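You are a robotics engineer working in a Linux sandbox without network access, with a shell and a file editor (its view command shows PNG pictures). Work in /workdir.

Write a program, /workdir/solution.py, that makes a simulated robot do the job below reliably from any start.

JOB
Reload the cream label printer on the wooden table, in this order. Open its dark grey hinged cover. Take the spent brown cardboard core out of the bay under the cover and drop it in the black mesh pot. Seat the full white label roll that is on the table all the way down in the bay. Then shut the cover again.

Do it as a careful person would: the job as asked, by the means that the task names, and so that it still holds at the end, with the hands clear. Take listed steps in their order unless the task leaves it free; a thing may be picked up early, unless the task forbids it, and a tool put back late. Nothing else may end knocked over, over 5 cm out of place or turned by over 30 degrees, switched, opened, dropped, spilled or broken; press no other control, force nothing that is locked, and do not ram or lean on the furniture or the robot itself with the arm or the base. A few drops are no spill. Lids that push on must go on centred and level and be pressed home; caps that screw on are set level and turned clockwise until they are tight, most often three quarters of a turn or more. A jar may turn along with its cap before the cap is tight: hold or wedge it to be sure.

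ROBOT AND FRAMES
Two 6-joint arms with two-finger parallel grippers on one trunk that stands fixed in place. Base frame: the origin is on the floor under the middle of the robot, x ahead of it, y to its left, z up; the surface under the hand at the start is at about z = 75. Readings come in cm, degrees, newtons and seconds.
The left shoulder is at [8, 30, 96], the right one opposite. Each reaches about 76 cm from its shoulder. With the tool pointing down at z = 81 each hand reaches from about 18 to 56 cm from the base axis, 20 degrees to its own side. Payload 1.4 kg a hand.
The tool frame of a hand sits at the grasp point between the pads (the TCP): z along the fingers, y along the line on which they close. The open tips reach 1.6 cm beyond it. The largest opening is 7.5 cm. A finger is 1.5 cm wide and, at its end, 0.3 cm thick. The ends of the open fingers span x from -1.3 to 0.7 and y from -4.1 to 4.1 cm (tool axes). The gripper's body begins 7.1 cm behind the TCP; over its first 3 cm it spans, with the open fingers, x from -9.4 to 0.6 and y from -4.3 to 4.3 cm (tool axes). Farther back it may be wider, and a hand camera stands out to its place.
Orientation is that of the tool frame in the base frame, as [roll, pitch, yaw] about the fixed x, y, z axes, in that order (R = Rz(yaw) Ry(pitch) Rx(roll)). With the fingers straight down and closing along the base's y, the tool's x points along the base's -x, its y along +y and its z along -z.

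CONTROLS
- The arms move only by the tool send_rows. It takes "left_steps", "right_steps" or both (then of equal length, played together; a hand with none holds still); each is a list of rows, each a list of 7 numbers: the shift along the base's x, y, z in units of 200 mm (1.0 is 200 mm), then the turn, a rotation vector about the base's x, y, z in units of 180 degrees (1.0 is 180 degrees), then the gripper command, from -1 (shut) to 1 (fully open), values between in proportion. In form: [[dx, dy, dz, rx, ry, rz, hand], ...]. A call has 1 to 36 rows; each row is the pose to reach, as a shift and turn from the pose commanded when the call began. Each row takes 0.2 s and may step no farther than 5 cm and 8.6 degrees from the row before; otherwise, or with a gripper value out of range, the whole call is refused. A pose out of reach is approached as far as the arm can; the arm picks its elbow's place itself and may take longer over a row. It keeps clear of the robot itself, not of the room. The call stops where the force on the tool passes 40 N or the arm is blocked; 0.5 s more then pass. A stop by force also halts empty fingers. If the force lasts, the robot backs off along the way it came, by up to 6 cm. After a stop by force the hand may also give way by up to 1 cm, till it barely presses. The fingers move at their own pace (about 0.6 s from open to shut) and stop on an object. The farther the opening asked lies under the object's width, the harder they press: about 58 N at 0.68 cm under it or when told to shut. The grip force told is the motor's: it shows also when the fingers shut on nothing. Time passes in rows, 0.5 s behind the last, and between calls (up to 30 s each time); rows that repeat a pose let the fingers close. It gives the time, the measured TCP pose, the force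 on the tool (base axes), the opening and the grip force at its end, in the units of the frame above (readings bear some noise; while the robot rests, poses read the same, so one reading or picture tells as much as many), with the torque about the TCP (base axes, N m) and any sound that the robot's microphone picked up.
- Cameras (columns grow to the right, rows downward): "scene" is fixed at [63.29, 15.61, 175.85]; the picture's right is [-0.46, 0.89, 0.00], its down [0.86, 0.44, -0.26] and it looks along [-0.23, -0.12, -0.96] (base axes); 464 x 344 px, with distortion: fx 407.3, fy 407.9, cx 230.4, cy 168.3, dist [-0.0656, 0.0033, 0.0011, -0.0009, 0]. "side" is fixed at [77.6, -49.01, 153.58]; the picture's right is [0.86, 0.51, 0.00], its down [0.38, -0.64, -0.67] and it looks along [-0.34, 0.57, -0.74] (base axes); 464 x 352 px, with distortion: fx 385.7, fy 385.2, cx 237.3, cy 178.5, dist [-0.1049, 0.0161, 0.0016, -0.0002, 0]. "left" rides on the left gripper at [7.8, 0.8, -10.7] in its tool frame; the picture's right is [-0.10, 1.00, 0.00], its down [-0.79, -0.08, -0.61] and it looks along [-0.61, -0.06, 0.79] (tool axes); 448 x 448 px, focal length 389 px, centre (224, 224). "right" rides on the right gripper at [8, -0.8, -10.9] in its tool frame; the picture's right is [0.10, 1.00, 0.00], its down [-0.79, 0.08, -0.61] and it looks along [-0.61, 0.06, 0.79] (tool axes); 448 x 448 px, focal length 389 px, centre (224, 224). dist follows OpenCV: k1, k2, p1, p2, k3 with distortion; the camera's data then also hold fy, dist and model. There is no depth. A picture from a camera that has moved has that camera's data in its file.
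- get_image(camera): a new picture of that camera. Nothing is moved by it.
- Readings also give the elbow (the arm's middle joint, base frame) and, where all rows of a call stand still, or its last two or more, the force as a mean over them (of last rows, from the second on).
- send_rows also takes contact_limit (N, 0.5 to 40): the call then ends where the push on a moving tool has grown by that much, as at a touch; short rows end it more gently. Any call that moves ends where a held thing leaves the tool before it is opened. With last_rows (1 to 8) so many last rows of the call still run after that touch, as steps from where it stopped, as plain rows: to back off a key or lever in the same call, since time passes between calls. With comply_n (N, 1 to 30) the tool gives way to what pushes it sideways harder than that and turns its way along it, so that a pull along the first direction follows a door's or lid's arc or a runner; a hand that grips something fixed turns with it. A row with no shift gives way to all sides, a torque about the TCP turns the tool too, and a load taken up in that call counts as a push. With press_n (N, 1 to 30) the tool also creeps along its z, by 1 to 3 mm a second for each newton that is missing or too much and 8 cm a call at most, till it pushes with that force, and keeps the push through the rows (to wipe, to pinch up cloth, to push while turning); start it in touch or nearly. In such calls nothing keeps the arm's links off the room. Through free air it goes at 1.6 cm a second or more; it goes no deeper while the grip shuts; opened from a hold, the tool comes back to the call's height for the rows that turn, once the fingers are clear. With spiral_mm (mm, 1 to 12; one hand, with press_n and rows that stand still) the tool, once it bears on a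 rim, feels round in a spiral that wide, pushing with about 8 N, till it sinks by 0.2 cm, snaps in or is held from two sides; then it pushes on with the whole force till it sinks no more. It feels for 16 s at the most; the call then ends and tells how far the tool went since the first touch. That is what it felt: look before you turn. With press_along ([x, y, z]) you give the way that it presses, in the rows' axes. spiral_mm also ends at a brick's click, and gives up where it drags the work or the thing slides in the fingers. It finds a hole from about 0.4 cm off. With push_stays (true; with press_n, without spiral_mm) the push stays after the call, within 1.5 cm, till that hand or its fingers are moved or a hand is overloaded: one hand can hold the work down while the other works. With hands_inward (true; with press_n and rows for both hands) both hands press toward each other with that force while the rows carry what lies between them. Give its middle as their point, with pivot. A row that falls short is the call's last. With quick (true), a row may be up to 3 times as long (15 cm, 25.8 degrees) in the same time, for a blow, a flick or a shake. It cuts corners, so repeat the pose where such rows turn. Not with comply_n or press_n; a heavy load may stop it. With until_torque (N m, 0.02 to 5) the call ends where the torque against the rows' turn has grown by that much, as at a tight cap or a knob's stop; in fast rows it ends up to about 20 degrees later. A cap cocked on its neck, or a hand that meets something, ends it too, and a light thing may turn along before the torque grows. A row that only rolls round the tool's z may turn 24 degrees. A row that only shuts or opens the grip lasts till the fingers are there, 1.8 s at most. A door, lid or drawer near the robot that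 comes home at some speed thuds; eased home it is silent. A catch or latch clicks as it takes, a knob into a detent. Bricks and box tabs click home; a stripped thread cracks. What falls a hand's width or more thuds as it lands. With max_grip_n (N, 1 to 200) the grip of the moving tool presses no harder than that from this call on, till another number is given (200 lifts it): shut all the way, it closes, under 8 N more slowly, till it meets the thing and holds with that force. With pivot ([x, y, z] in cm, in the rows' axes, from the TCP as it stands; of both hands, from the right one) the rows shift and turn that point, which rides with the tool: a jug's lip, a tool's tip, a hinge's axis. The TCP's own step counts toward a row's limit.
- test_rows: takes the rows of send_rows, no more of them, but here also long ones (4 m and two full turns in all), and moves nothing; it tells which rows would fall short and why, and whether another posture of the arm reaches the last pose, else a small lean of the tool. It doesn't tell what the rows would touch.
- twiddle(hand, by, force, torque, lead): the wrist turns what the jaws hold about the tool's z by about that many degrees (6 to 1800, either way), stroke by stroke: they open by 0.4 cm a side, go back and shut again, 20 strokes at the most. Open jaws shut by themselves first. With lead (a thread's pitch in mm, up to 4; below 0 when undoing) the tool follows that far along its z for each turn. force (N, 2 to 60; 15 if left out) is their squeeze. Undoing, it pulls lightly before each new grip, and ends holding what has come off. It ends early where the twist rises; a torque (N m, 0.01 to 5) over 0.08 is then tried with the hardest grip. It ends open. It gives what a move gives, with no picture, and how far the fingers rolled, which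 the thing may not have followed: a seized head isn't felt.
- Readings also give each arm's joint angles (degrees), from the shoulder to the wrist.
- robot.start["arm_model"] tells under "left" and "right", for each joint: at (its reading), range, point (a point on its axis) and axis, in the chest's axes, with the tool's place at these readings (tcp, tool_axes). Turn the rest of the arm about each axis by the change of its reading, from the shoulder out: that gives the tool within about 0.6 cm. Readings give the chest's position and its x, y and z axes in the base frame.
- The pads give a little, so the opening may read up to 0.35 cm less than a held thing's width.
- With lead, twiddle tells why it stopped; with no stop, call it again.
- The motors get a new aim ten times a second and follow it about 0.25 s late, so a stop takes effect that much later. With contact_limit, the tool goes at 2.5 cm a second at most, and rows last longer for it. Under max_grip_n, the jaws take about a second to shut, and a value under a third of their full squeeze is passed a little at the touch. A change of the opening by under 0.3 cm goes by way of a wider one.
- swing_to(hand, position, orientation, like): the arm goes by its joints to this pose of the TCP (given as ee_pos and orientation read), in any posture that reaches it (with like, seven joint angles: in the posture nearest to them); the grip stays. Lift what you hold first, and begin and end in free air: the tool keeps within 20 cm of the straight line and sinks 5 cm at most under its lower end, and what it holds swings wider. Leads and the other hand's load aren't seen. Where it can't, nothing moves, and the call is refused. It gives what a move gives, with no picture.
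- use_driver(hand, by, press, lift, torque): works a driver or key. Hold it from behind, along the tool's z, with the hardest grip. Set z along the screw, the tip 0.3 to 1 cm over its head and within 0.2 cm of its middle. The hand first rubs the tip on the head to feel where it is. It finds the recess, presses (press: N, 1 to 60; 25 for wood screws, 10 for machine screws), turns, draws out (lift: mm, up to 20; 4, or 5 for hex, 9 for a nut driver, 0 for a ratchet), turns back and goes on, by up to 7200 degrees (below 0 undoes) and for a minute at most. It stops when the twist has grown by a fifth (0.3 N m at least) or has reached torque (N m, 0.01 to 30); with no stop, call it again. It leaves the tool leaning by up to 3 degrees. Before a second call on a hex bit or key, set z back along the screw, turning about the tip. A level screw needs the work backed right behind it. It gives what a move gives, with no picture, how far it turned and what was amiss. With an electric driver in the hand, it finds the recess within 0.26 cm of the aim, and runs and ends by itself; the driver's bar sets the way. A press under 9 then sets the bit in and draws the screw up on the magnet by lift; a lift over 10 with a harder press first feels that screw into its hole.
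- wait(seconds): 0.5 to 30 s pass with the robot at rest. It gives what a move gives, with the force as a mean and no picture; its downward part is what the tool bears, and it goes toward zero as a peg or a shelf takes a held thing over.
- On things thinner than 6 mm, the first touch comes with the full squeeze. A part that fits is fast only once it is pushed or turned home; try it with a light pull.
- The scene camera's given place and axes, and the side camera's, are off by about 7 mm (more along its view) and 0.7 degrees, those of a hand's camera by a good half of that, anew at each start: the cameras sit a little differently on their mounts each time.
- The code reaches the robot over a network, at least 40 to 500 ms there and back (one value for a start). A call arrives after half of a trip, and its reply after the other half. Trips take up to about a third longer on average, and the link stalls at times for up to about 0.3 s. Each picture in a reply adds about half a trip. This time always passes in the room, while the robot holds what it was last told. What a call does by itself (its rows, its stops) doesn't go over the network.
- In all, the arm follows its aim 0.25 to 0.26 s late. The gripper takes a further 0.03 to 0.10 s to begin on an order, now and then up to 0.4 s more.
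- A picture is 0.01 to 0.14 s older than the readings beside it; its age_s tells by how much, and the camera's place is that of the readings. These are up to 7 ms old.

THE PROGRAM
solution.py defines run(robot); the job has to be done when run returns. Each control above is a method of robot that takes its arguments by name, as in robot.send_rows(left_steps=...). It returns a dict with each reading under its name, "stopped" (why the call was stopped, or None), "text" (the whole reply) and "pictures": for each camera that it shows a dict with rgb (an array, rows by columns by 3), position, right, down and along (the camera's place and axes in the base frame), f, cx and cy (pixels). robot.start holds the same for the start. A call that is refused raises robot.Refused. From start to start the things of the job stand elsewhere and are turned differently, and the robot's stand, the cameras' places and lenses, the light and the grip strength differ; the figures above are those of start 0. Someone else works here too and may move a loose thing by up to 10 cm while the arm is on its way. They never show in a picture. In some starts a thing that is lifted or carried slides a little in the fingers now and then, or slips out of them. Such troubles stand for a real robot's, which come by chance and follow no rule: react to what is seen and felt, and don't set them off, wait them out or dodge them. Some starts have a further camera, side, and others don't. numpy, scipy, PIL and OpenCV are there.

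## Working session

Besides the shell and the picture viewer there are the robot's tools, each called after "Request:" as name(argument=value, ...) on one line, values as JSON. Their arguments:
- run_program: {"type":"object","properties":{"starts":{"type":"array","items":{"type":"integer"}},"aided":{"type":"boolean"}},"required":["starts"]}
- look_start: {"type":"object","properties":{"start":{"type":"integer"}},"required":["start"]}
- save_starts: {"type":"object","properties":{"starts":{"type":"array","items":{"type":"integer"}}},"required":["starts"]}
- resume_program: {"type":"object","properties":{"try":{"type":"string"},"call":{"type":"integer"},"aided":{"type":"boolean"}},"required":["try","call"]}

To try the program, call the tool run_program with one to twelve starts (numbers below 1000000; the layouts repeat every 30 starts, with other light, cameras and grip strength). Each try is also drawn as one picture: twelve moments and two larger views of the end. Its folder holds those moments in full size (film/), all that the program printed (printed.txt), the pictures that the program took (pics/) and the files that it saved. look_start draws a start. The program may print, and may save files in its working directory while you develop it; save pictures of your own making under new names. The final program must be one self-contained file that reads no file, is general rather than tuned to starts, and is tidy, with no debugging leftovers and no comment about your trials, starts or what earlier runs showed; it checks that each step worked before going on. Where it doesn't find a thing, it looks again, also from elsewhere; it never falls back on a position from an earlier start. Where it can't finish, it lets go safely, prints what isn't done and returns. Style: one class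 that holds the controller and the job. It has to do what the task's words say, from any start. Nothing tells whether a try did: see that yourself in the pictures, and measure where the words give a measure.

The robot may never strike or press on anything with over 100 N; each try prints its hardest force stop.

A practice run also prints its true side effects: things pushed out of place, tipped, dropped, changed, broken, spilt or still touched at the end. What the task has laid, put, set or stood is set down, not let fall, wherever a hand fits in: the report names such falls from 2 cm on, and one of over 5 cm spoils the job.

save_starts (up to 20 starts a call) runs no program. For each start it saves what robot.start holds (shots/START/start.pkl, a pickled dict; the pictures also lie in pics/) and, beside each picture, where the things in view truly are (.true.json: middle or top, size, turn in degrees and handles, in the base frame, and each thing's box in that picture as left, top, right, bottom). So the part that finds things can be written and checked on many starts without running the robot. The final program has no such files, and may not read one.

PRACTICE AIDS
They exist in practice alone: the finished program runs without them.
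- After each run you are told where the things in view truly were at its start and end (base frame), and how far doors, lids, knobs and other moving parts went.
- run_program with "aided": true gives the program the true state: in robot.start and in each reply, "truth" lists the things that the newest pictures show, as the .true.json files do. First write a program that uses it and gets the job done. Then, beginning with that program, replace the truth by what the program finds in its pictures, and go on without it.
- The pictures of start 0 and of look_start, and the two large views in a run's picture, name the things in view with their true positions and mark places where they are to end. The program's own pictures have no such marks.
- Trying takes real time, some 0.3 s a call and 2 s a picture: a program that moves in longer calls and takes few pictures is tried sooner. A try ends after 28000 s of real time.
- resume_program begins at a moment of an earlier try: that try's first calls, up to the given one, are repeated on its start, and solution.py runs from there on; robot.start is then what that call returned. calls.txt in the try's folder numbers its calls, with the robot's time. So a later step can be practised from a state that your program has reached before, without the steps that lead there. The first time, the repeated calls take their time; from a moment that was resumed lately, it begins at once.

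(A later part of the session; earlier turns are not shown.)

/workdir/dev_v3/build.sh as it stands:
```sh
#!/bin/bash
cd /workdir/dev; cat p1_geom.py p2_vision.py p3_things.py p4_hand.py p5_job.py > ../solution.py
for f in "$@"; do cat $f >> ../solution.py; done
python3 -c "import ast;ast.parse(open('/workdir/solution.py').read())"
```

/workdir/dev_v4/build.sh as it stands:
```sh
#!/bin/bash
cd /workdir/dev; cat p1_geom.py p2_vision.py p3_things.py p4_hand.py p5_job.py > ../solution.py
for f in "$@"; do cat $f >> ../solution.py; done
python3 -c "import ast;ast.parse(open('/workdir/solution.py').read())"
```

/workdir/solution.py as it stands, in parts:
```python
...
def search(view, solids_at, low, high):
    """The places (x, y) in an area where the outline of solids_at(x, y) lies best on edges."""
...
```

```bash
cd /workdir/dev; python3 mkfault.py 126=slip_roll_lift:1.0,0,55 123=slip_roll_lift:1.0,0,50 144=slip_roll_seat_roll:0.6,0,55 133=slip_core_drop_core:0.9,0,-25+slip_roll_lift:1.0,0,55 && ./build.sh dbg.py fault.py
```

```text
(no output)
```

Request:
run_program(starts=[126,123,144,133])

```text
start 126: the program ran to its end; ended at 308 s after 177 calls; force stops 0; side effects: none; picture: runs/026_start126/film.png
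truly, at the start (base frame, cm): label printer lid middle [53.1, 3.0, 85.9], turned to -0.0 degrees (shut 0.0, open 105.0); pen pot middle [43.4, -16.8, 79.9], turned 127.0 degrees; label roll middle [41.2, 25.5, 79.0], turned 158.0 degrees; packing tape roll middle [49.9, 41.1, 81.0], turned -89.0 degrees; print button middle [43.4, 7.2, 85.6], slid to -0.0 (shut 0.0, open 0.3); printer power switch middle [43.4, -1.4, 85.6], turned to 12.0 degrees (shut -12.0, open 12.0); label printer middle [45.2, 3.0, 80.2], turned -90.0 degrees; label printer cord middle [68.3, -9.9, 78.5]; flat adapter box lid middle [83.7, 31.6, 79.8], turned to -0.0 degrees (shut 0.0, open 170.0)
truly, at the end (base frame, cm): label printer lid middle [53.1, 3.0, 85.9], turned to -0.0 degrees (shut 0.0, open 105.0); spent label core middle [44.0, -16.7, 79.4], turned -110.0 degrees; pen pot middle [43.4, -16.8, 79.9], turned 127.0 degrees; label roll middle [53.5, 2.6, 81.0], turned 128.0 degrees; printer roll bay top [53.2, 3.0, 77.0], turned -90.0 degrees; packing tape roll middle [49.9, 41.1, 81.0], turned -89.0 degrees; free end of the full spare tape roll middle [32.4, 84.0, 98.4], turned to 0.0 degrees (shut -10.0, open 178.0)
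truly, parts that move: label printer lid turns from 0 (shut) to 105 (open) degrees: -0 at the start, -0 to 101.7 on the way, -0 at the end; print button slides from 0 (shut) to 3 (open) mm: -0 at the start, -0 to -0 on the way, -0 at the end; printer power switch turns from -12 (shut) to 12 (open) degrees: 12 at the start, 12 to 12 on the way, 12 at the end; flat adapter box lid turns from 0 (shut) to 170 (open) degrees: -0 at the start, -0 to -0 on the way, -0 at the end; free end of the full spare tape roll turns from -10 (shut) to 178 (open) degrees: 0 at the start, 0 to 0 on the way, 0 at the end; gashed adapter box lid turns from 0 (shut) to 170 (open) degrees: -0 at the start, -0 to -0 on the way, -0 at the end; long box lid turns from 0 (shut) to 170 (open) degrees: -0 at the start, -0 to -0 on the way, -0 at the end
FAULT slip_roll_lift:1.0,0,55 at call 84
c87 ['lift', 'travel'] None ['heard: thud']
c89 trouble: the roll has slipped out of the fingers
The core is in the pot, the roll is seated and the cover is shut.

start 123: the program ran to its end; ended at 356 s after 189 calls; force stops 0; side effects: none; picture: runs/026_start123/film.png
truly, at the start (base frame, cm): label printer lid middle [53.1, 3.0, 85.9], turned to -0.0 degrees (shut 0.0, open 105.0); pen pot middle [53.3, -22.6, 79.9], turned 20.0 degrees; label roll middle [40.5, 23.1, 79.0], turned -159.0 degrees; packing tape roll middle [49.9, 41.1, 81.0], turned -89.0 degrees; print button middle [43.4, 7.2, 85.6], slid to -0.0 (shut 0.0, open 0.3); printer power switch middle [43.4, -1.4, 85.6], turned to 12.0 degrees (shut -12.0, open 12.0); label printer middle [45.2, 3.0, 80.2], turned -90.0 degrees; label printer cord middle [68.3, -9.9, 78.5]; flat adapter box lid middle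 [83.7, 31.6, 79.8], turned to -0.0 degrees (shut 0.0, open 170.0)
truly, at the end (base frame, cm): label printer lid middle [53.1, 3.0, 85.9], turned to -0.0 degrees (shut 0.0, open 105.0); spent label core middle [53.8, -22.5, 79.4], turned -121.0 degrees; pen pot middle [53.3, -22.6, 79.9], turned 20.0 degrees; label roll middle [53.4, 3.1, 81.0], turned 177.0 degrees; packing tape roll middle [49.9, 41.1, 81.0], turned -89.0 degrees; free end of the full spare tape roll middle [32.4, 84.0, 98.4], turned to 0.0 degrees (shut -10.0, open 178.0)
truly, parts that move: label printer lid turns from 0 (shut) to 105 (open) degrees: -0 at the start, -0 to 105 on the way, -0 at the end; print button slides from 0 (shut) to 3 (open) mm: -0 at the start, -0 to -0 on the way, -0 at the end; printer power switch turns from -12 (shut) to 12 (open) degrees: 12 at the start, 12 to 12 on the way, 12 at the end; flat adapter box lid turns from 0 (shut) to 170 (open) degrees: -0 at the start, -0 to -0 on the way, -0 at the end; free end of the full spare tape roll turns from -10 (shut) to 178 (open) degrees: 0 at the start, 0 to 0 on the way, 0 at the end; gashed adapter box lid turns from 0 (shut) to 170 (open) degrees: -0 at the start, -0 to -0 on the way, -0 at the end; long box lid turns from 0 (shut) to 170 (open) degrees: -0 at the start, -0 to -0 on the way, -0 at the end
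FAULT slip_roll_lift:1.0,0,50 at call 88
c91 ['lift', 'travel'] None ['heard: thud']
c93 trouble: the roll has slipped out of the fingers
The core is in the pot, the roll is seated and the cover is shut.

start 144: the program ran to its end; ended at 372 s after 201 calls; force stops 0; side effects: none; picture: runs/026_start144/film.png
truly, at the start (base frame, cm): label printer lid middle [48.1, 8.0, 85.9], turned to -0.0 degrees (shut 0.0, open 105.0); pen pot middle [46.7, -23.7, 79.9], turned -150.0 degrees; label roll middle [38.9, 30.0, 79.0], turned -22.0 degrees; packing tape roll middle [44.9, 46.1, 81.0], turned -89.0 degrees; print button middle [38.4, 12.2, 85.6], slid to -0.0 (shut 0.0, open 0.3); label printer middle [40.2, 8.0, 80.2], turned -90.0 degrees; printer power switch middle [38.4, 3.6, 85.6], turned to 12.0 degrees (shut -12.0, open 12.0); label printer cord middle [63.3, -4.9, 78.5]; gashed adapter box lid middle [78.6, 24.9, 79.8], turned to -0.0 degrees (shut 0.0, open 170.0); flat adapter box lid middle [78.7, 36.6, 79.8], turned to -0.0 degrees (shut 0.0, open 170.0); gashed adapter box middle [78.6, 24.5, 77.4], turned -92.0 degrees; flat adapter box middle [78.7, 36.2, 77.4], turned -92.0 degrees; long box lid middle [79.6, 50.4, 82.9], turned to -0.0 degrees (shut 0.0, open 170.0)
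truly, at the end (base frame, cm): label printer lid middle [48.1, 8.0, 85.9], turned to -0.0 degrees (shut 0.0, open 105.0); spent label core middle [47.4, -23.5, 79.4], turned -131.0 degrees; pen pot middle [46.7, -23.7, 79.9], turned -150.0 degrees; label roll middle [48.4, 8.0, 81.0], turned -66.0 degrees; packing tape roll middle [44.9, 46.1, 81.0], turned -89.0 degrees; print button middle [38.4, 12.2, 85.6], slid to -0.0 (shut 0.0, open 0.3)
truly, parts that move: label printer lid turns from 0 (shut) to 105 (open) degrees: -0 at the start, -0 to 105 on the way, -0 at the end; print button slides from 0 (shut) to 3 (open) mm: -0 at the start, -0 to -0 on the way, -0 at the end; printer power switch turns from -12 (shut) to 12 (open) degrees: 12 at the start, 12 to 12 on the way, 12 at the end; gashed adapter box lid turns from 0 (shut) to 170 (open) degrees: -0 at the start, -0 to -0 on the way, -0 at the end; flat adapter box lid turns from 0 (shut) to 170 (open) degrees: -0 at the start, -0 to -0 on the way, -0 at the end; long box lid turns from 0 (shut) to 170 (open) degrees: -0 at the start, -0 to -0 on the way, -0 at the end
FAULT slip_roll_seat_roll:0.6,0,55 at call 94
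c97 ['seat_roll', 'travel'] None ['heard: thud']
c99 trouble: the roll has slipped out of the fingers
c134 trouble: something holds up the left hand at [56. 25. 85.]
The core is in the pot, the roll is seated and the cover is shut.

start 133: the program ran to its end; ended at 444 s after 229 calls; force stops 0; side effects: none; picture: runs/026_start133/film.png
truly, at the start (base frame, cm): label printer lid middle [48.1, 8.0, 85.9], turned to -0.0 degrees (shut 0.0, open 105.0); pen pot middle [36.5, -15.1, 79.9], turned 74.0 degrees; label roll middle [39.6, 29.3, 79.0], turned -169.0 degrees; print button middle [38.4, 12.2, 85.6], slid to -0.0 (shut 0.0, open 0.3); packing tape roll middle [44.9, 46.1, 81.0], turned -89.0 degrees; label printer middle [40.2, 8.0, 80.2], turned -90.0 degrees; printer power switch middle [38.4, 3.6, 85.6], turned to 12.0 degrees (shut -12.0, open 12.0); label printer cord middle [63.3, -4.9, 78.5]; gashed adapter box lid middle [78.6, 24.9, 79.8], turned to -0.0 degrees (shut 0.0, open 170.0); flat adapter box lid middle [78.7, 36.6, 79.8], turned to -0.0 degrees (shut 0.0, open 170.0); gashed adapter box middle [78.6, 24.5, 77.4], turned -92.0 degrees; flat adapter box middle [78.7, 36.2, 77.4], turned -92.0 degrees
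truly, at the end (base frame, cm): label printer lid middle [48.1, 8.0, 85.9], turned to -0.0 degrees (shut 0.0, open 105.0); spent label core middle [35.8, -14.7, 79.4], turned -179.0 degrees; pen pot middle [36.5, -15.1, 79.9], turned 74.0 degrees; label roll middle [48.4, 7.9, 81.0], turned 137.0 degrees; packing tape roll middle [44.9, 46.1, 81.0], turned -89.0 degrees; print button middle [38.4, 12.2, 85.6], slid to -0.0 (shut 0.0, open 0.3)
truly, parts that move: label printer lid turns from 0 (shut) to 105 (open) degrees: -0 at the start, -0 to 105 on the way, -0 at the end; print button slides from 0 (shut) to 3 (open) mm: -0 at the start, -0 to -0 on the way, -0 at the end; printer power switch turns from -12 (shut) to 12 (open) degrees: 12 at the start, 12 to 12 on the way, 12 at the end; gashed adapter box lid turns from 0 (shut) to 170 (open) degrees: -0 at the start, -0 to -0 on the way, -0 at the end; flat adapter box lid turns from 0 (shut) to 170 (open) degrees: -0 at the start, -0 to -0 on the way, -0 at the end; free end of the full spare tape roll turns from -10 (shut) to 178 (open) degrees: 0 at the start, 0 to 0 on the way, 0 at the end; long box lid turns from 0 (shut) to 170 (open) degrees: -0 at the start, -0 to -0 on the way, -0 at the end
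FAULT slip_core_drop_core:0.9,0,-25 at call 54
c59 trouble: the core has slipped out of the fingers
FAULT slip_roll_lift:1.0,0,55 at call 136
c139 ['lift', 'travel'] None ['heard: thud']
c141 trouble: the roll has slipped out of the fingers
The core is in the pot, the roll is seated and the cover is shut.
```

```bash
cd /workdir/dev; ./build.sh; rm -rf /workdir/dev_v5; cp -r /workdir/dev /workdir/dev_v5; python3 - <<'E'
import ast,re,collections
src=open('/workdir/solution.py').read(); t=ast.parse(src)
words=collections.Counter(re.findall(r'\w+',src))
names=[n.name for n in ast.walk(t) if isinstance(n,(ast.FunctionDef,ast.ClassDef))]
for n in t.body:
    if isinstance(n,ast.Assign):
        names+=[x.id for tg in n.targets for x in ast.walk(tg) if isinstance(x,ast.Name)]
print('used once:',[n for n in names if words[n]<2])
for f in ast.walk(t):
    if isinstance(f,ast.FunctionDef):
        st={x.id for x in ast.walk(f) if isinstance(x,ast.Name) and isinstance(x.ctx,ast.Store)}|{a.arg for a in f.args.args}
        ld={x.id for x in ast.walk(f) if isinstance(x,ast.Name) and isinstance(x.ctx,ast.Load)}
        if st-ld-{'_','self'}: print(f.name,st-ld-{'_','self'})
print(len(src.split('\n')),'lines; longest',max(map(len,src.split('\n'))),'; >120:',sum(len(l)>120 for l in src.split('\n')))
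print([l.strip() for l in src.split('\n') if re.search(r'open\(|truth|pickle|print\(|trial',l)])
E
awk 'length>120{print FILENAME": "FNR": "length}' p*.py; sed -n '/def plan_grip/,/def lift(/p;/def set_aside/,/the cover$/p;/def drop_core/,/def remove_core/p' p5_job.py
```

```text
used once: ['__init__']
1401 lines; longest 126 ; >120: 6
['trials = offset + np.stack(np.meshgrid(steps, steps, 2 * steps), -1).reshape(-1, 3) @ view.axes', 'pixels = project(view, points - trials[:, None])', 'offset = trials[np.sqrt(np.maximum(outside - inside, 0)).mean(1).argmax()]', 'def push_cover_open(self, hand):', 'self.push_cover_open(hand)', "print(f'Stopped: {trouble}. Not done: ' + ', '.join(name for name, _, _ in steps[k:]) + '.')", "print('The core is in the pot, the roll is seated and the cover is shut.')"]
p2_vision.py: 193: 124
p5_job.py: 105: 126
p5_job.py: 269: 122
p5_job.py: 305: 124
p5_job.py: 521: 122
p5_job.py: 541: 121
    def plan_grip(self, hand, name):
        """The roomiest grip: the thing's frame with its top at the fingers, depth, the hand's axes and way in."""
        frame, options = self.things[name], []
        bearing, lying = self.bearing(hand, frame[1]), tilt(frame) > 50
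        if lying:
            for end in (frame, moved(name, frame, np.zeros(3), 180 * unit(np.cross(frame[0][:, 2], UP)))):
                along = end[0][:, 2]
                options += [(end, turn(along * roll) @ tool_axes(heading_of(along) + aside, lean),
                             ((lean + 5) / 20) ** 2 + (roll / 50) ** 2)
                            for lean in range(-10, 41, 5) for roll in range(-40, 41, 10)
                            for aside in ((-20, -10, 0, 10, 20) if name == 'core' else (0,))]
        else:
            best, scope = (self.plan_seating(hand)[1], 10) if name == 'roll' else (30, 25)
            options = [(frame, tool_axes(bearing + aside, lean), (aside / 80) ** 2 + ((lean - best) / scope) ** 2)
                       for aside in range(-75, 76, 5) for lean in range(12, 53, 2)]

        def way_in(axes):
            if name == 'roll' and not lying:        # from the side, where its roundness guides the fingers
                back = np.cross(UP, axes[:, 1])
                return [a * back + b * UP for a, b in ((4.5, 7), (3.5, 3), (3.5, 0), (1.8, 0), (0, 0))]
            return [-axes[:, 2] * away for away in (9, 5, 2.2, 0.3 * lying)]

        def cost(depth, frame, axes, awkward):
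            pads = frame[1] - depth * frame[0][:, 2] + np.array(way_in(axes)[::-1] + [2 * UP, 10 * UP])
            askew = (axes[:, 1] @ frame[0][:, 2] / 0.3) ** 2
            return self.cramp(hand, pads, axes, GRIP_OPENING[name], obstacles) + awkward + askew - 0.5 * depth

        obstacles = self.solids(name)
        depth, frame, axes, _ = min(((depth, *option) for option in options for depth in GRIP_DEPTHS[name]),
                                    key=lambda grip: cost(*grip))
        return frame, depth, axes, way_in(axes)

    def take(self, hand, name):
        """Closes in on the thing, looking at each stage, grips it and lifts it to the carrying height."""
        def spot():
            return self.things[name][1] - depth * self.things[name][0][:, 2]

        def look(spread):
            view = self.hand_view(hand)
            if self.in_bay(name):
                self.look_at_printer(hand, view)
                frame = self.measure(self.in_room(hand, view), name, [self.things[name]], [0.4, 0.4, 0.2, 2, 2, 0.1],
                                     self.solids(name))
                if frame is not None:
                    self.things[name] = frame
                    return
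            elif self.look_on_table(hand, view, name, spread):
                return
            raise RuntimeError(f'the {name} is no longer where it was')

        self.things[name], depth, axes, way_in = self.plan_grip(hand, name)
        first = spot() + way_in[0]
        self.set_opening(hand, GRIP_OPENING[name])
        above = [] if self.in_bay(name) else self.way_out(hand) + [self.reachable(hand, vec(*first[:2], CARRY + 7), axes)]
        self.travel(hand, above + [self.reachable(hand, first, axes)])
        look(1.1)
        for k, offset in enumerate(way_in[1:]):
            self.settle(hand, *self.reachable(hand, spot() + offset, axes), GRIP_PLAY[name] if k else 0.3, 0.7)
            look(0.4)
        pad, axes = self.pose(hand)
        if np.linalg.norm(spot() - pad) > 0.9:
            raise RuntimeError(f'the fingers do not get round the {name}')
        if abs(self.grip(hand, GRIP_FORCE[name]) - 2 * RADIUS[name]) > 0.5:
            raise RuntimeError(f'the fingers missed the {name}')
        own, top = self.things.pop(name)
        own = axes.T @ own
        own = turn(np.degrees(np.cross(own[:, 2], unit(own[:, 2] * (1, 0, 1))))) @ own      # the pads set it straight
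        self.held[hand] = name, (own, (axes.T @ (top - pad) + PAD) * (1, 0, 1))
        self.lift(hand)

    def lift(self, hand):
    def set_aside(self, hand):
        """Stands the held thing on a free spot of the table."""
        name, obstacles, options = self.held[hand][0], self.solids(), []
        for heading in HANDS[hand] * np.arange(-35, 1, 5):
            for reach in range(38, 55, 4):
                foot = self.links[hand].base * (1, 1, 0) + turn([0, 0, heading]) @ vec(reach, 0, TABLE)
                pad, axes = self.carrying(hand, foot, heading)
                room = min(distances(solid, foot + UP) for solid in obstacles + self.clutter) - RADIUS[name]
                options.append((self.cramp(hand, [pad], axes, FULL_OPENING, obstacles) + max(0, 7 - room) ** 2
                                - 0.1 * min(self.slack(hand, pad, axes), 10), heading, *foot[:2]))
        _, heading, x, y = min(options)
        self.travel(hand, self.way_out(hand) + [self.carrying(hand, vec(x, y, CARRY), heading)], 1.5)
        self.look_at_load(hand, self.hand_view(hand))
        self.settle(hand, *self.carrying(hand, vec(x, y, TABLE + 3), heading), 0.3, 0.8)
        self.move(hand, [self.carrying(hand, vec(x, y, TABLE), heading)], 0.4)
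        self.let_go(hand, FULL_OPENING)

    # ------------------------------------------------------------ the cover
    def drop_core(self, hand):
        """Takes the held core to the pot and lets it go as far down in it as the hand gets."""
        heading, rim = self.bearing(hand, self.things['pot'][1]), LENGTH['pot']

        def at(x, y, z, lean=34, dip=DIP):
            foot = self.things['pot'][1] + turn([0, 0, heading]) @ vec(x, y, z - rim)
            pad, axes = self.carrying(hand, foot, heading, (0, lean))
            return vec(*pad[:2], max(pad[2], TABLE + rim - dip)), axes

        def look(spread, core_in_sight):
            view = self.hand_view(hand)
            if core_in_sight:
                self.look_at_load(hand, view)
            if not self.look_on_table(hand, view, 'pot', spread):
                del self.things['pot']
                raise RuntimeError('the pot is no longer where it was')

        self.travel(hand, self.way_out(hand) + [at(-5, -5 * HANDS[hand], CARRY - TABLE)], 1.6)
        look(1.2, True)
        self.settle(hand, *at(0, 0, rim + 1.8), 0.3)
        look(0.5, True)
        if self.upright_lean(hand) > 70:        # it goes in only from a hand that lies back, above the rim
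            heading += min(sorted(range(-70, 71, 10), key=abs), key=lambda aside: round(self.cramp(
                hand, [self.things['pot'][1] + 2 * UP], tool_axes(heading + aside, 85), 3.8, self.solids('pot')), 1))
            self.travel(hand, [at(0, 0, rim + 1.8, 85)], 1.6)
            self.settle(hand, *at(0, 0, rim + 1.8, 85), 0.3)
            self.settle(hand, *at(0, 0, rim / 2, 85, -2), 0.3, tries=3)
        else:
            self.settle(hand, *at(0, 0, rim - 2.5), 0.3)
            look(0.5, False)
            self.settle(hand, *at(0.4, 0, POT_FLOOR + 0.8 if tilt(self.load(hand)[1]) < 15 else rim / 2), 0.3, tries=3)
            look(0.4, False)
        self.let_go(hand, 3.8)
        del self.things['core']

    def remove_core(self, hand):
```

```bash
cd /workdir/dev; ls; cat build.sh; wc -l p*.py ../solution.py; awk 'length>120 {print FILENAME": "FNR": "length}' p1_geom.py p2_vision.py p3_things.py p4_hand.py p5_job.py
```

```text
D2.pkl
__pycache__
base.py
build.sh
dbg.py
fault.py
joint.py
keep_solution.txt
kin.py
lib.py
m.png
mkfault.py
mont.py
ov.py
p1_geom.py
p2_vision.py
p3_things.py
p4_hand.py
p5_job.py
reg.py
scenes0.png
scenes1.png
scenes2.png
summ.py
summ2.py
t1.py
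t10.py
t11.py
t12.py
t13.py
t14.py
t15.py
t16.py
t17.py
t18.py
t19.py
t2.py
t20.py
t21.py
t22.py
t23.pkl
t23.py
t24.py
t25.py
t26.py
t27.py
t28.py
t29.py
t3.pkl
t3.py
t4.py
t5.py
t6.py
t7.py
t8.py
t9.py
vis.py
#!/bin/bash
cd /workdir/dev; cat p1_geom.py p2_vision.py p3_things.py p4_hand.py p5_job.py > ../solution.py
for f in "$@"; do cat $f >> ../solution.py; done
python3 -c "import ast;ast.parse(open('/workdir/solution.py').read())"
    54 p1_geom.py
   254 p2_vision.py
   176 p3_things.py
    99 p4_hand.py
   817 p5_job.py
  1400 ../solution.py
  2800 total
p2_vision.py: 193: 124
p5_job.py: 105: 126
p5_job.py: 269: 122
p5_job.py: 305: 124
p5_job.py: 521: 122
p5_job.py: 541: 121
```

```bash
cd /workdir/dev; cat p1_geom.py p2_vision.py
```

```text
"""Reloads the label printer: cover open, core into the pot, new roll in, cover shut.

Lengths are in cm and angles in degrees unless a name says otherwise. Things are found by
fitting simple solids to the edges in a picture. In a hand camera the same fit also tells
how far the hand is truly turned from its reading, and that is allowed for in every move.
"""
from collections import namedtuple

import cv2
import numpy as np
from scipy.spatial.transform import Rotation

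# ---------------------------------------------------------------- geometry

UP = np.array([0.0, 0.0, 1.0])
EYE = np.eye(3)


def vec(*values):
    return np.array(values, float)


def unit(v):
    return v / np.maximum(np.linalg.norm(v, axis=-1, keepdims=True), 1e-9)


def turn(rotvec):
    """Rotation matrix of a rotation vector in degrees."""
    return cv2.Rodrigues(np.radians(np.asarray(rotvec, float)))[0]


def turn_of(matrix):
    """Rotation vector in degrees of a rotation matrix."""
    return Rotation.from_matrix(matrix).as_rotvec(degrees=True)


def heading_of(direction):
    return np.degrees(np.arctan2(direction[1], direction[0]))


def tool_axes(heading, lean):
    """Fingers down, closing level, their tips leaning out along the heading."""
    return turn([0, 0, heading]) @ turn([0, -lean, 0]) @ np.diag([-1.0, 1.0, -1.0])


def interpolate(start, goals, step):
    """Poses on straight lines from the start through the goals, no more than `step` apart."""
    poses = []
    for (a, a_axes), (b, b_axes) in zip([start, *goals], goals):
        swing = turn_of(b_axes @ a_axes.T)
        count = int(max(np.linalg.norm(b - a) / step, np.linalg.norm(swing) / min(7.0, 4 * step))) + 1
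        poses += [(a + (b - a) * k / count, turn(swing * k / count) @ a_axes) for k in range(1, count + 1)]
    return poses


# ---------------------------------------------------------------- edge fitting

# A box, or a cylinder about its z, with half sizes. Only solids that are `traced` give edges.
Solid = namedtuple('Solid', 'round axes centre half bevel colour traced')
View = namedtuple('View', 'rgb position axes lens mask')
Edges = namedtuple('Edges', 'owner local normal contrast')

HUE_GAIN = 2.0
GREY_TINT = vec(1, 1.14, 1.28)
COLOURS = {'wood': (135, 95, 25), 'cream': (132, 148, 175), 'shade': (72, 84, 100), 'grey': (45, 58, 75),
           'black': (25, 25, 30), 'green': (15, 105, 80), 'white': (150, 160, 185), 'pale': (138, 148, 124),
           'card': (110, 88, 70), 'hollow': (50, 38, 30), 'wall': (105, 120, 145)}


def box(frame, low, high, colour, bevel=0.0, traced=True):
    axes, origin = frame
    low, high = np.array(low, float), np.array(high, float)
    return Solid(False, axes, origin + axes @ (low + high) / 2, (high - low) / 2, bevel, colour, traced)


def cylinder(frame, radius, low, high, colour, traced=True):
    axes, origin = frame
    return Solid(True, axes, origin + axes[:, 2] * (low + high) / 2,
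                 vec(radius, radius, (high - low) / 2), 0.0, colour, traced)


def white_balance(picture):
    """Gains that give a picture's greys, which is all that is far bluer than the wood, their usual tint."""
    colours = cv2.blur(picture['rgb'], (3, 3)).reshape(-1, 3) + 1.0
    colours = colours[colours.sum(1) > 70]
    blueness = colours[:, 2] / colours[:, 0]
    greys = colours[blueness >= min(3.2 * np.percentile(blueness, 12), np.percentile(blueness, 90))]
    gains = GREY_TINT / np.median(greys / greys[:, :1], 0)
    return gains / gains.mean()


def make_view(picture, gains):
    lens = (picture['f'], picture.get('fy', picture['f']), picture['cx'], picture['cy'],
            picture.get('dist', np.zeros(5)))
    axes = np.array([picture['right'], picture['down'], picture['along']], float)
    rgb = cv2.GaussianBlur((picture['rgb'] * gains).astype(np.float32), (0, 0), 0.7)
    return View(rgb, np.array(picture['position'], float), Rotation.from_matrix(axes).as_matrix(),
                lens, np.ones(rgb.shape[:2], np.float32))


def project(view, points):
    fx, fy, cx, cy, (k1, k2, p1, p2, k3) = view.lens
    seen = (points - view.position) @ view.axes.T
    x, y = np.moveaxis(np.clip(seen[..., :2] / np.maximum(seen[..., 2:], 0.1), -1.2, 1.2), -1, 0)
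    r = x * x + y * y
    gain = 1 + r * (k1 + r * (k2 + r * k3))
    return np.stack([fx * (x * gain + 2 * p1 * x * y + p2 * (r + 2 * x * x)) + cx,
                     fy * (y * gain + p1 * (r + 2 * y * y) + 2 * p2 * x * y) + cy], -1)


def sample(image, pixels):
    """Image values at pixel positions of any shape; zero outside the image."""
    flat = pixels.reshape(-1, 2).astype(np.float32)
    grid = np.concatenate([flat, np.zeros((-len(flat) % 256 + 256, 2), np.float32)]).reshape(-1, 256, 2)
    values = cv2.remap(image, grid, None, cv2.INTER_LINEAR)
    return values.reshape(-1, *image.shape[2:])[:len(flat)].reshape(pixels.shape[:-1] + image.shape[2:])


def ray_depths(solid, origin, rays):
    """How far each ray goes until it meets the solid; infinite where it misses."""
    start = solid.axes.T @ (origin - solid.centre)
    rays = rays @ solid.axes + 1e-9
    half = solid.half - 0.3 * solid.bevel
    a, b = (-half - start) / rays, (half - start) / rays
    enter, leave = np.minimum(a, b).max(1), np.maximum(a, b).min(1)
    if solid.round:
        square = (rays[:, :2] ** 2).sum(1)
        middle = -(rays[:, :2] @ start[:2]) / square
        spread = middle ** 2 - (start[:2] @ start[:2] - half[0] ** 2) / square
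        root = np.sqrt(np.maximum(spread, 0))
        enter = np.maximum(enter, middle - root)
        leave = np.where(spread > 0, np.minimum(leave, middle + root), -np.inf)
    return np.where((enter < leave) & (enter > 0), enter, np.inf)


def outline(solid, eye, spacing):
    """Points on the solid's outline as seen from the eye, and their outward directions (own axes)."""
    eye = solid.axes.T @ (eye - solid.centre)
    points, tangents, outward = [], [], []

    def along(half):
        count = max(2, int(2 * half / spacing))
        return (np.arange(count) + 0.5) / count * 2 * half - half

    if solid.round:
        radius, _, height = solid.half
        angles = along(np.pi * radius) / radius
        ring = np.stack([np.cos(angles), np.sin(angles), 0 * angles], 1)
        for end in (-1, 1):
            rim = ring[(ring @ eye > radius) != (end * eye[2] > height)]
            points.append(rim * radius + end * height * UP)
            tangents.append(np.cross(UP, rim))
            outward.append(rim + end * UP)
        if height > spacing and np.hypot(*eye[:2]) > radius:
            for side in (-1, 1):
                angle = np.arctan2(eye[1], eye[0]) + side * np.arccos(radius / np.hypot(*eye[:2]))
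                out = vec(np.cos(angle), np.sin(angle), 0)
                points.append(out * radius + along(height)[:, None] * UP)
                tangents.append(0 * points[-1] + UP)
                outward.append(0 * points[-1] + out)
    else:
        inner = solid.half - solid.bevel
        for k, i, j in ((0, 1, 2), (1, 2, 0), (2, 0, 1)):
            for si, sj in ((1, 1), (1, -1), (-1, 1), (-1, -1)):
                if (si * eye[i] > solid.half[i]) != (sj * eye[j] > solid.half[j]) and inner[k] > spacing / 3:
                    out = si * EYE[i] + sj * EYE[j]
                    points.append(out * inner + along(inner[k])[:, None] * EYE[k])
                    tangents.append(0 * points[-1] + EYE[k])
                    outward.append(0 * points[-1] + out)
    points, tangents, outward = (np.concatenate(part + [np.zeros((0, 3))]) for part in (points, tangents, outward))
    normal = unit(np.cross(points - eye, tangents))
    normal *= np.sign((normal * outward).sum(1))[:, None]
    return points + solid.bevel * normal, normal


def place(solids, owner, local):
    axes = np.array([s.axes for s in solids])[owner]
    return np.einsum('nij,nj->ni', axes, local) + np.array([s.centre for s in solids])[owner]


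def find_edges(view, solids):
    """The outline points that the view should show, each with the change of colour across it."""
    pixel = np.array([np.linalg.norm(s.centre - view.position) / view.lens[0] for s in solids])
    parts = [(k, *outline(s, view.position, max(0.3, 3 * pixel[k]))) for k, s in enumerate(solids) if s.traced]
    owner = np.concatenate([np.full(len(points), k) for k, points, _ in parts])
    local, normal = (np.concatenate([part[i] for part in parts]) for i in (1, 2))
    step = normal * (0.1 + pixel[owner])[:, None]
    inside, outside = (place(solids, owner, local + sign * step) for sign in (-1, 1))
    rays = unit(np.concatenate([inside, outside]) - view.position)
    on_table = (rays[:, 2] < 0) & (view.position[0] + rays[:, 0] * (TABLE - view.position[2]) / rays[:, 2] < TABLE_END)
    depths = np.array([ray_depths(s, view.position, rays) for s in solids]
                      + [np.where(on_table, 1e3, np.inf), np.full(len(rays), 2e3)])
    near, far = np.split(depths.argmin(0), 2)
    shades = np.log(np.array([COLOURS[s.colour] for s in solids] + [COLOURS['wood'], COLOURS['wall']]) + 15.0)
    contrast = shades[far] - shades[near]
    a, b = project(view, inside), project(view, outside)
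    keep = ((near == owner) & (np.linalg.norm(contrast, axis=1) > 0.25) & (sample(view.mask, a) > 0.99)
            & (sample(view.mask, b) > 0.99)
            & (np.split(depths.min(0), 2)[1] > np.linalg.norm(outside - view.position, axis=1) - 0.6))
    return Edges(owner[keep], local[keep], unit(b - a)[keep], contrast[keep])


def likeness(change, contrast):
    """How much of a change of colour goes the way of the contrast, less where it also goes otherwise."""
    match = (change * unit(contrast)).sum(-1)
    return match * np.abs(match) / (np.linalg.norm(change, axis=-1) + 1e-6)


def hue_of(shades):
    return shades - shades.mean(-1, keepdims=True)


def edge_profiles(view, edges, pixels, reach):
    """How much like its edge the picture looks at each pixel step across each outline point."""
    offsets = np.arange(-reach - 3, reach + 4)
    spots = pixels[:, None] + offsets[None, :, None] * edges.normal[:, None]
    colour, known = sample(view.rgb, spots), sample(view.mask, spots) > 0.99
    change = (colour[:, 4:-2] - colour[:, 2:-4]) / ((colour[:, 6:] + colour[:, :-6]) / 2 + 15)
    contrast = edges.contrast[:, None]
    tinted = np.linalg.norm(hue_of(contrast), axis=-1) > 0.2        # shade may swap light and dark, but not hues
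    match = np.maximum(likeness(change, contrast), HUE_GAIN * likeness(hue_of(change), hue_of(contrast)) * tinted)
    return offsets[3:-3], np.maximum(match, 0) * known[:, 6:] * known[:, :-6]


def edge_support(view, solids):
    """For each outline point, its solid and how well the picture bears it out, from 0 to 1."""
    edges = find_edges(view, solids)
    if not len(edges.owner):
        return edges.owner, np.zeros(0)
    _, match = edge_profiles(view, edges, project(view, place(solids, edges.owner, edges.local)), 5)
    best = match[:, 4:7].max(1)
    return edges.owner, np.clip(best / 0.15, 0, 1) * (best / (match.max(1) + 1e-6)) ** 2


def refine(scene, x, prior, spread, widths):
    """Moves the parameters x of scene(x) -> (view, solids) until the outlines lie on the edges."""
    x = np.array(x, float)
    for width in widths:
        view, solids = scene(x)
        edges = find_edges(view, solids)
        if len(edges.owner) < 8:
            break
        pixels = project(view, place(solids, edges.owner, edges.local))
        slopes = []
        for nudge in np.eye(len(x)) * 0.02:
            other, nudged = scene(x + nudge)
            slopes.append(((project(other, place(nudged, edges.owner, edges.local)) - pixels) * edges.normal).sum(1) / 0.02)
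        slopes = np.array(slopes).T
        offsets, match = edge_profiles(view, edges, pixels, int(3 * width) + 2)
        match = match ** 3 / (match ** 2 + 0.2 ** 2) * match / (match.max(1, keepdims=True) + 0.05)
        step = np.zeros(len(x))
        for _ in range(6):
            pull = match * np.exp(-0.5 * ((offsets - (slopes @ step)[:, None]) / width) ** 2)
            total = pull.sum(1) + 1e-9
            weight = total / (total + 0.1) / (4 + width ** 2)
            step = np.linalg.solve(slopes.T @ (slopes * weight[:, None]) + np.diag(spread ** -2.0),
                                   slopes.T @ (weight * (pull @ offsets) / total) + (prior - x) / spread ** 2)
        x += step
    return x


def blurred_match(view, shade, edges, pixels, gap):
    """How well a blurred log picture bears out the edges at those pixels, and where it can tell."""
    across = edges.normal * gap
    known = sample(view.mask, pixels + 2 * across) * sample(view.mask, pixels - 2 * across) > 0.99
    change = sample(shade, pixels + across) - sample(shade, pixels - across)
    match = (change * unit(edges.contrast)).sum(-1)
    return np.tanh(match / 0.4) * np.abs(match) / (np.linalg.norm(change, axis=-1) + 1e-6) * known, known


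def best_guesses(scene, prior, spread, count):
    """Parameters drawn round the prior whose outlines lie best on the picture's blurred edges."""
    view, solids = scene(prior)
    edges = find_edges(view, solids)
    if len(edges.owner) < 8:
        return []
    edges = Edges(*(part[::1 + len(edges.owner) // 120] for part in edges))
    pixels = project(view, place(solids, edges.owner, edges.local))
    slopes = []
    for nudge in np.diag(spread) * 0.1:
        other, nudged = scene(prior + nudge)
        slopes.append((project(other, place(nudged, edges.owner, edges.local)) - pixels) * 10)
    draws = np.random.default_rng(0).normal(size=(4000, len(prior)))
    shifts = np.einsum('dk,knc->dnc', draws, np.array(slopes))
    blur = np.clip(shifts.std() / 8, 1.5, 6)
    shade = cv2.GaussianBlur(np.log(view.rgb + 15), (0, 0), blur)
    score = blurred_match(view, shade, edges, pixels + shifts, blur)[0].mean(1) - 0.01 * (draws ** 2).sum(1)
    guesses = []
    for _ in range(count):
        k = score.argmax()
        guesses.append(prior + draws[k] * spread)
        score[np.abs(shifts.mean(1) - shifts[k].mean(0)).max(1) < 2 * blur] = -np.inf
    return guesses


def fit(scene, prior, spread):
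    """The best fitting parameters near the prior, and the share of the outline that is seen there."""
    prior, spread = np.array(prior, float), np.array(spread, float)
    results = []
    starts = [(guess, (8, 5, 3, 2)) for guess in [prior] + best_guesses(scene, prior, spread, 3)]
    for guess, widths in starts + [(prior, (3, 2))]:
        x = refine(scene, guess, prior, spread, widths)
        support = edge_support(*scene(x))[1]
        results.append((support.sum() / (len(support) + 20) - 0.005 * (((x - prior) / spread) ** 2).sum(), x))
    x = refine(scene, max(results, key=lambda result: result[0])[1], prior, spread, (2, 1.5, 1.5))
    support = edge_support(*scene(x))[1]
    return x, support.sum() / max(len(support), 25)
```

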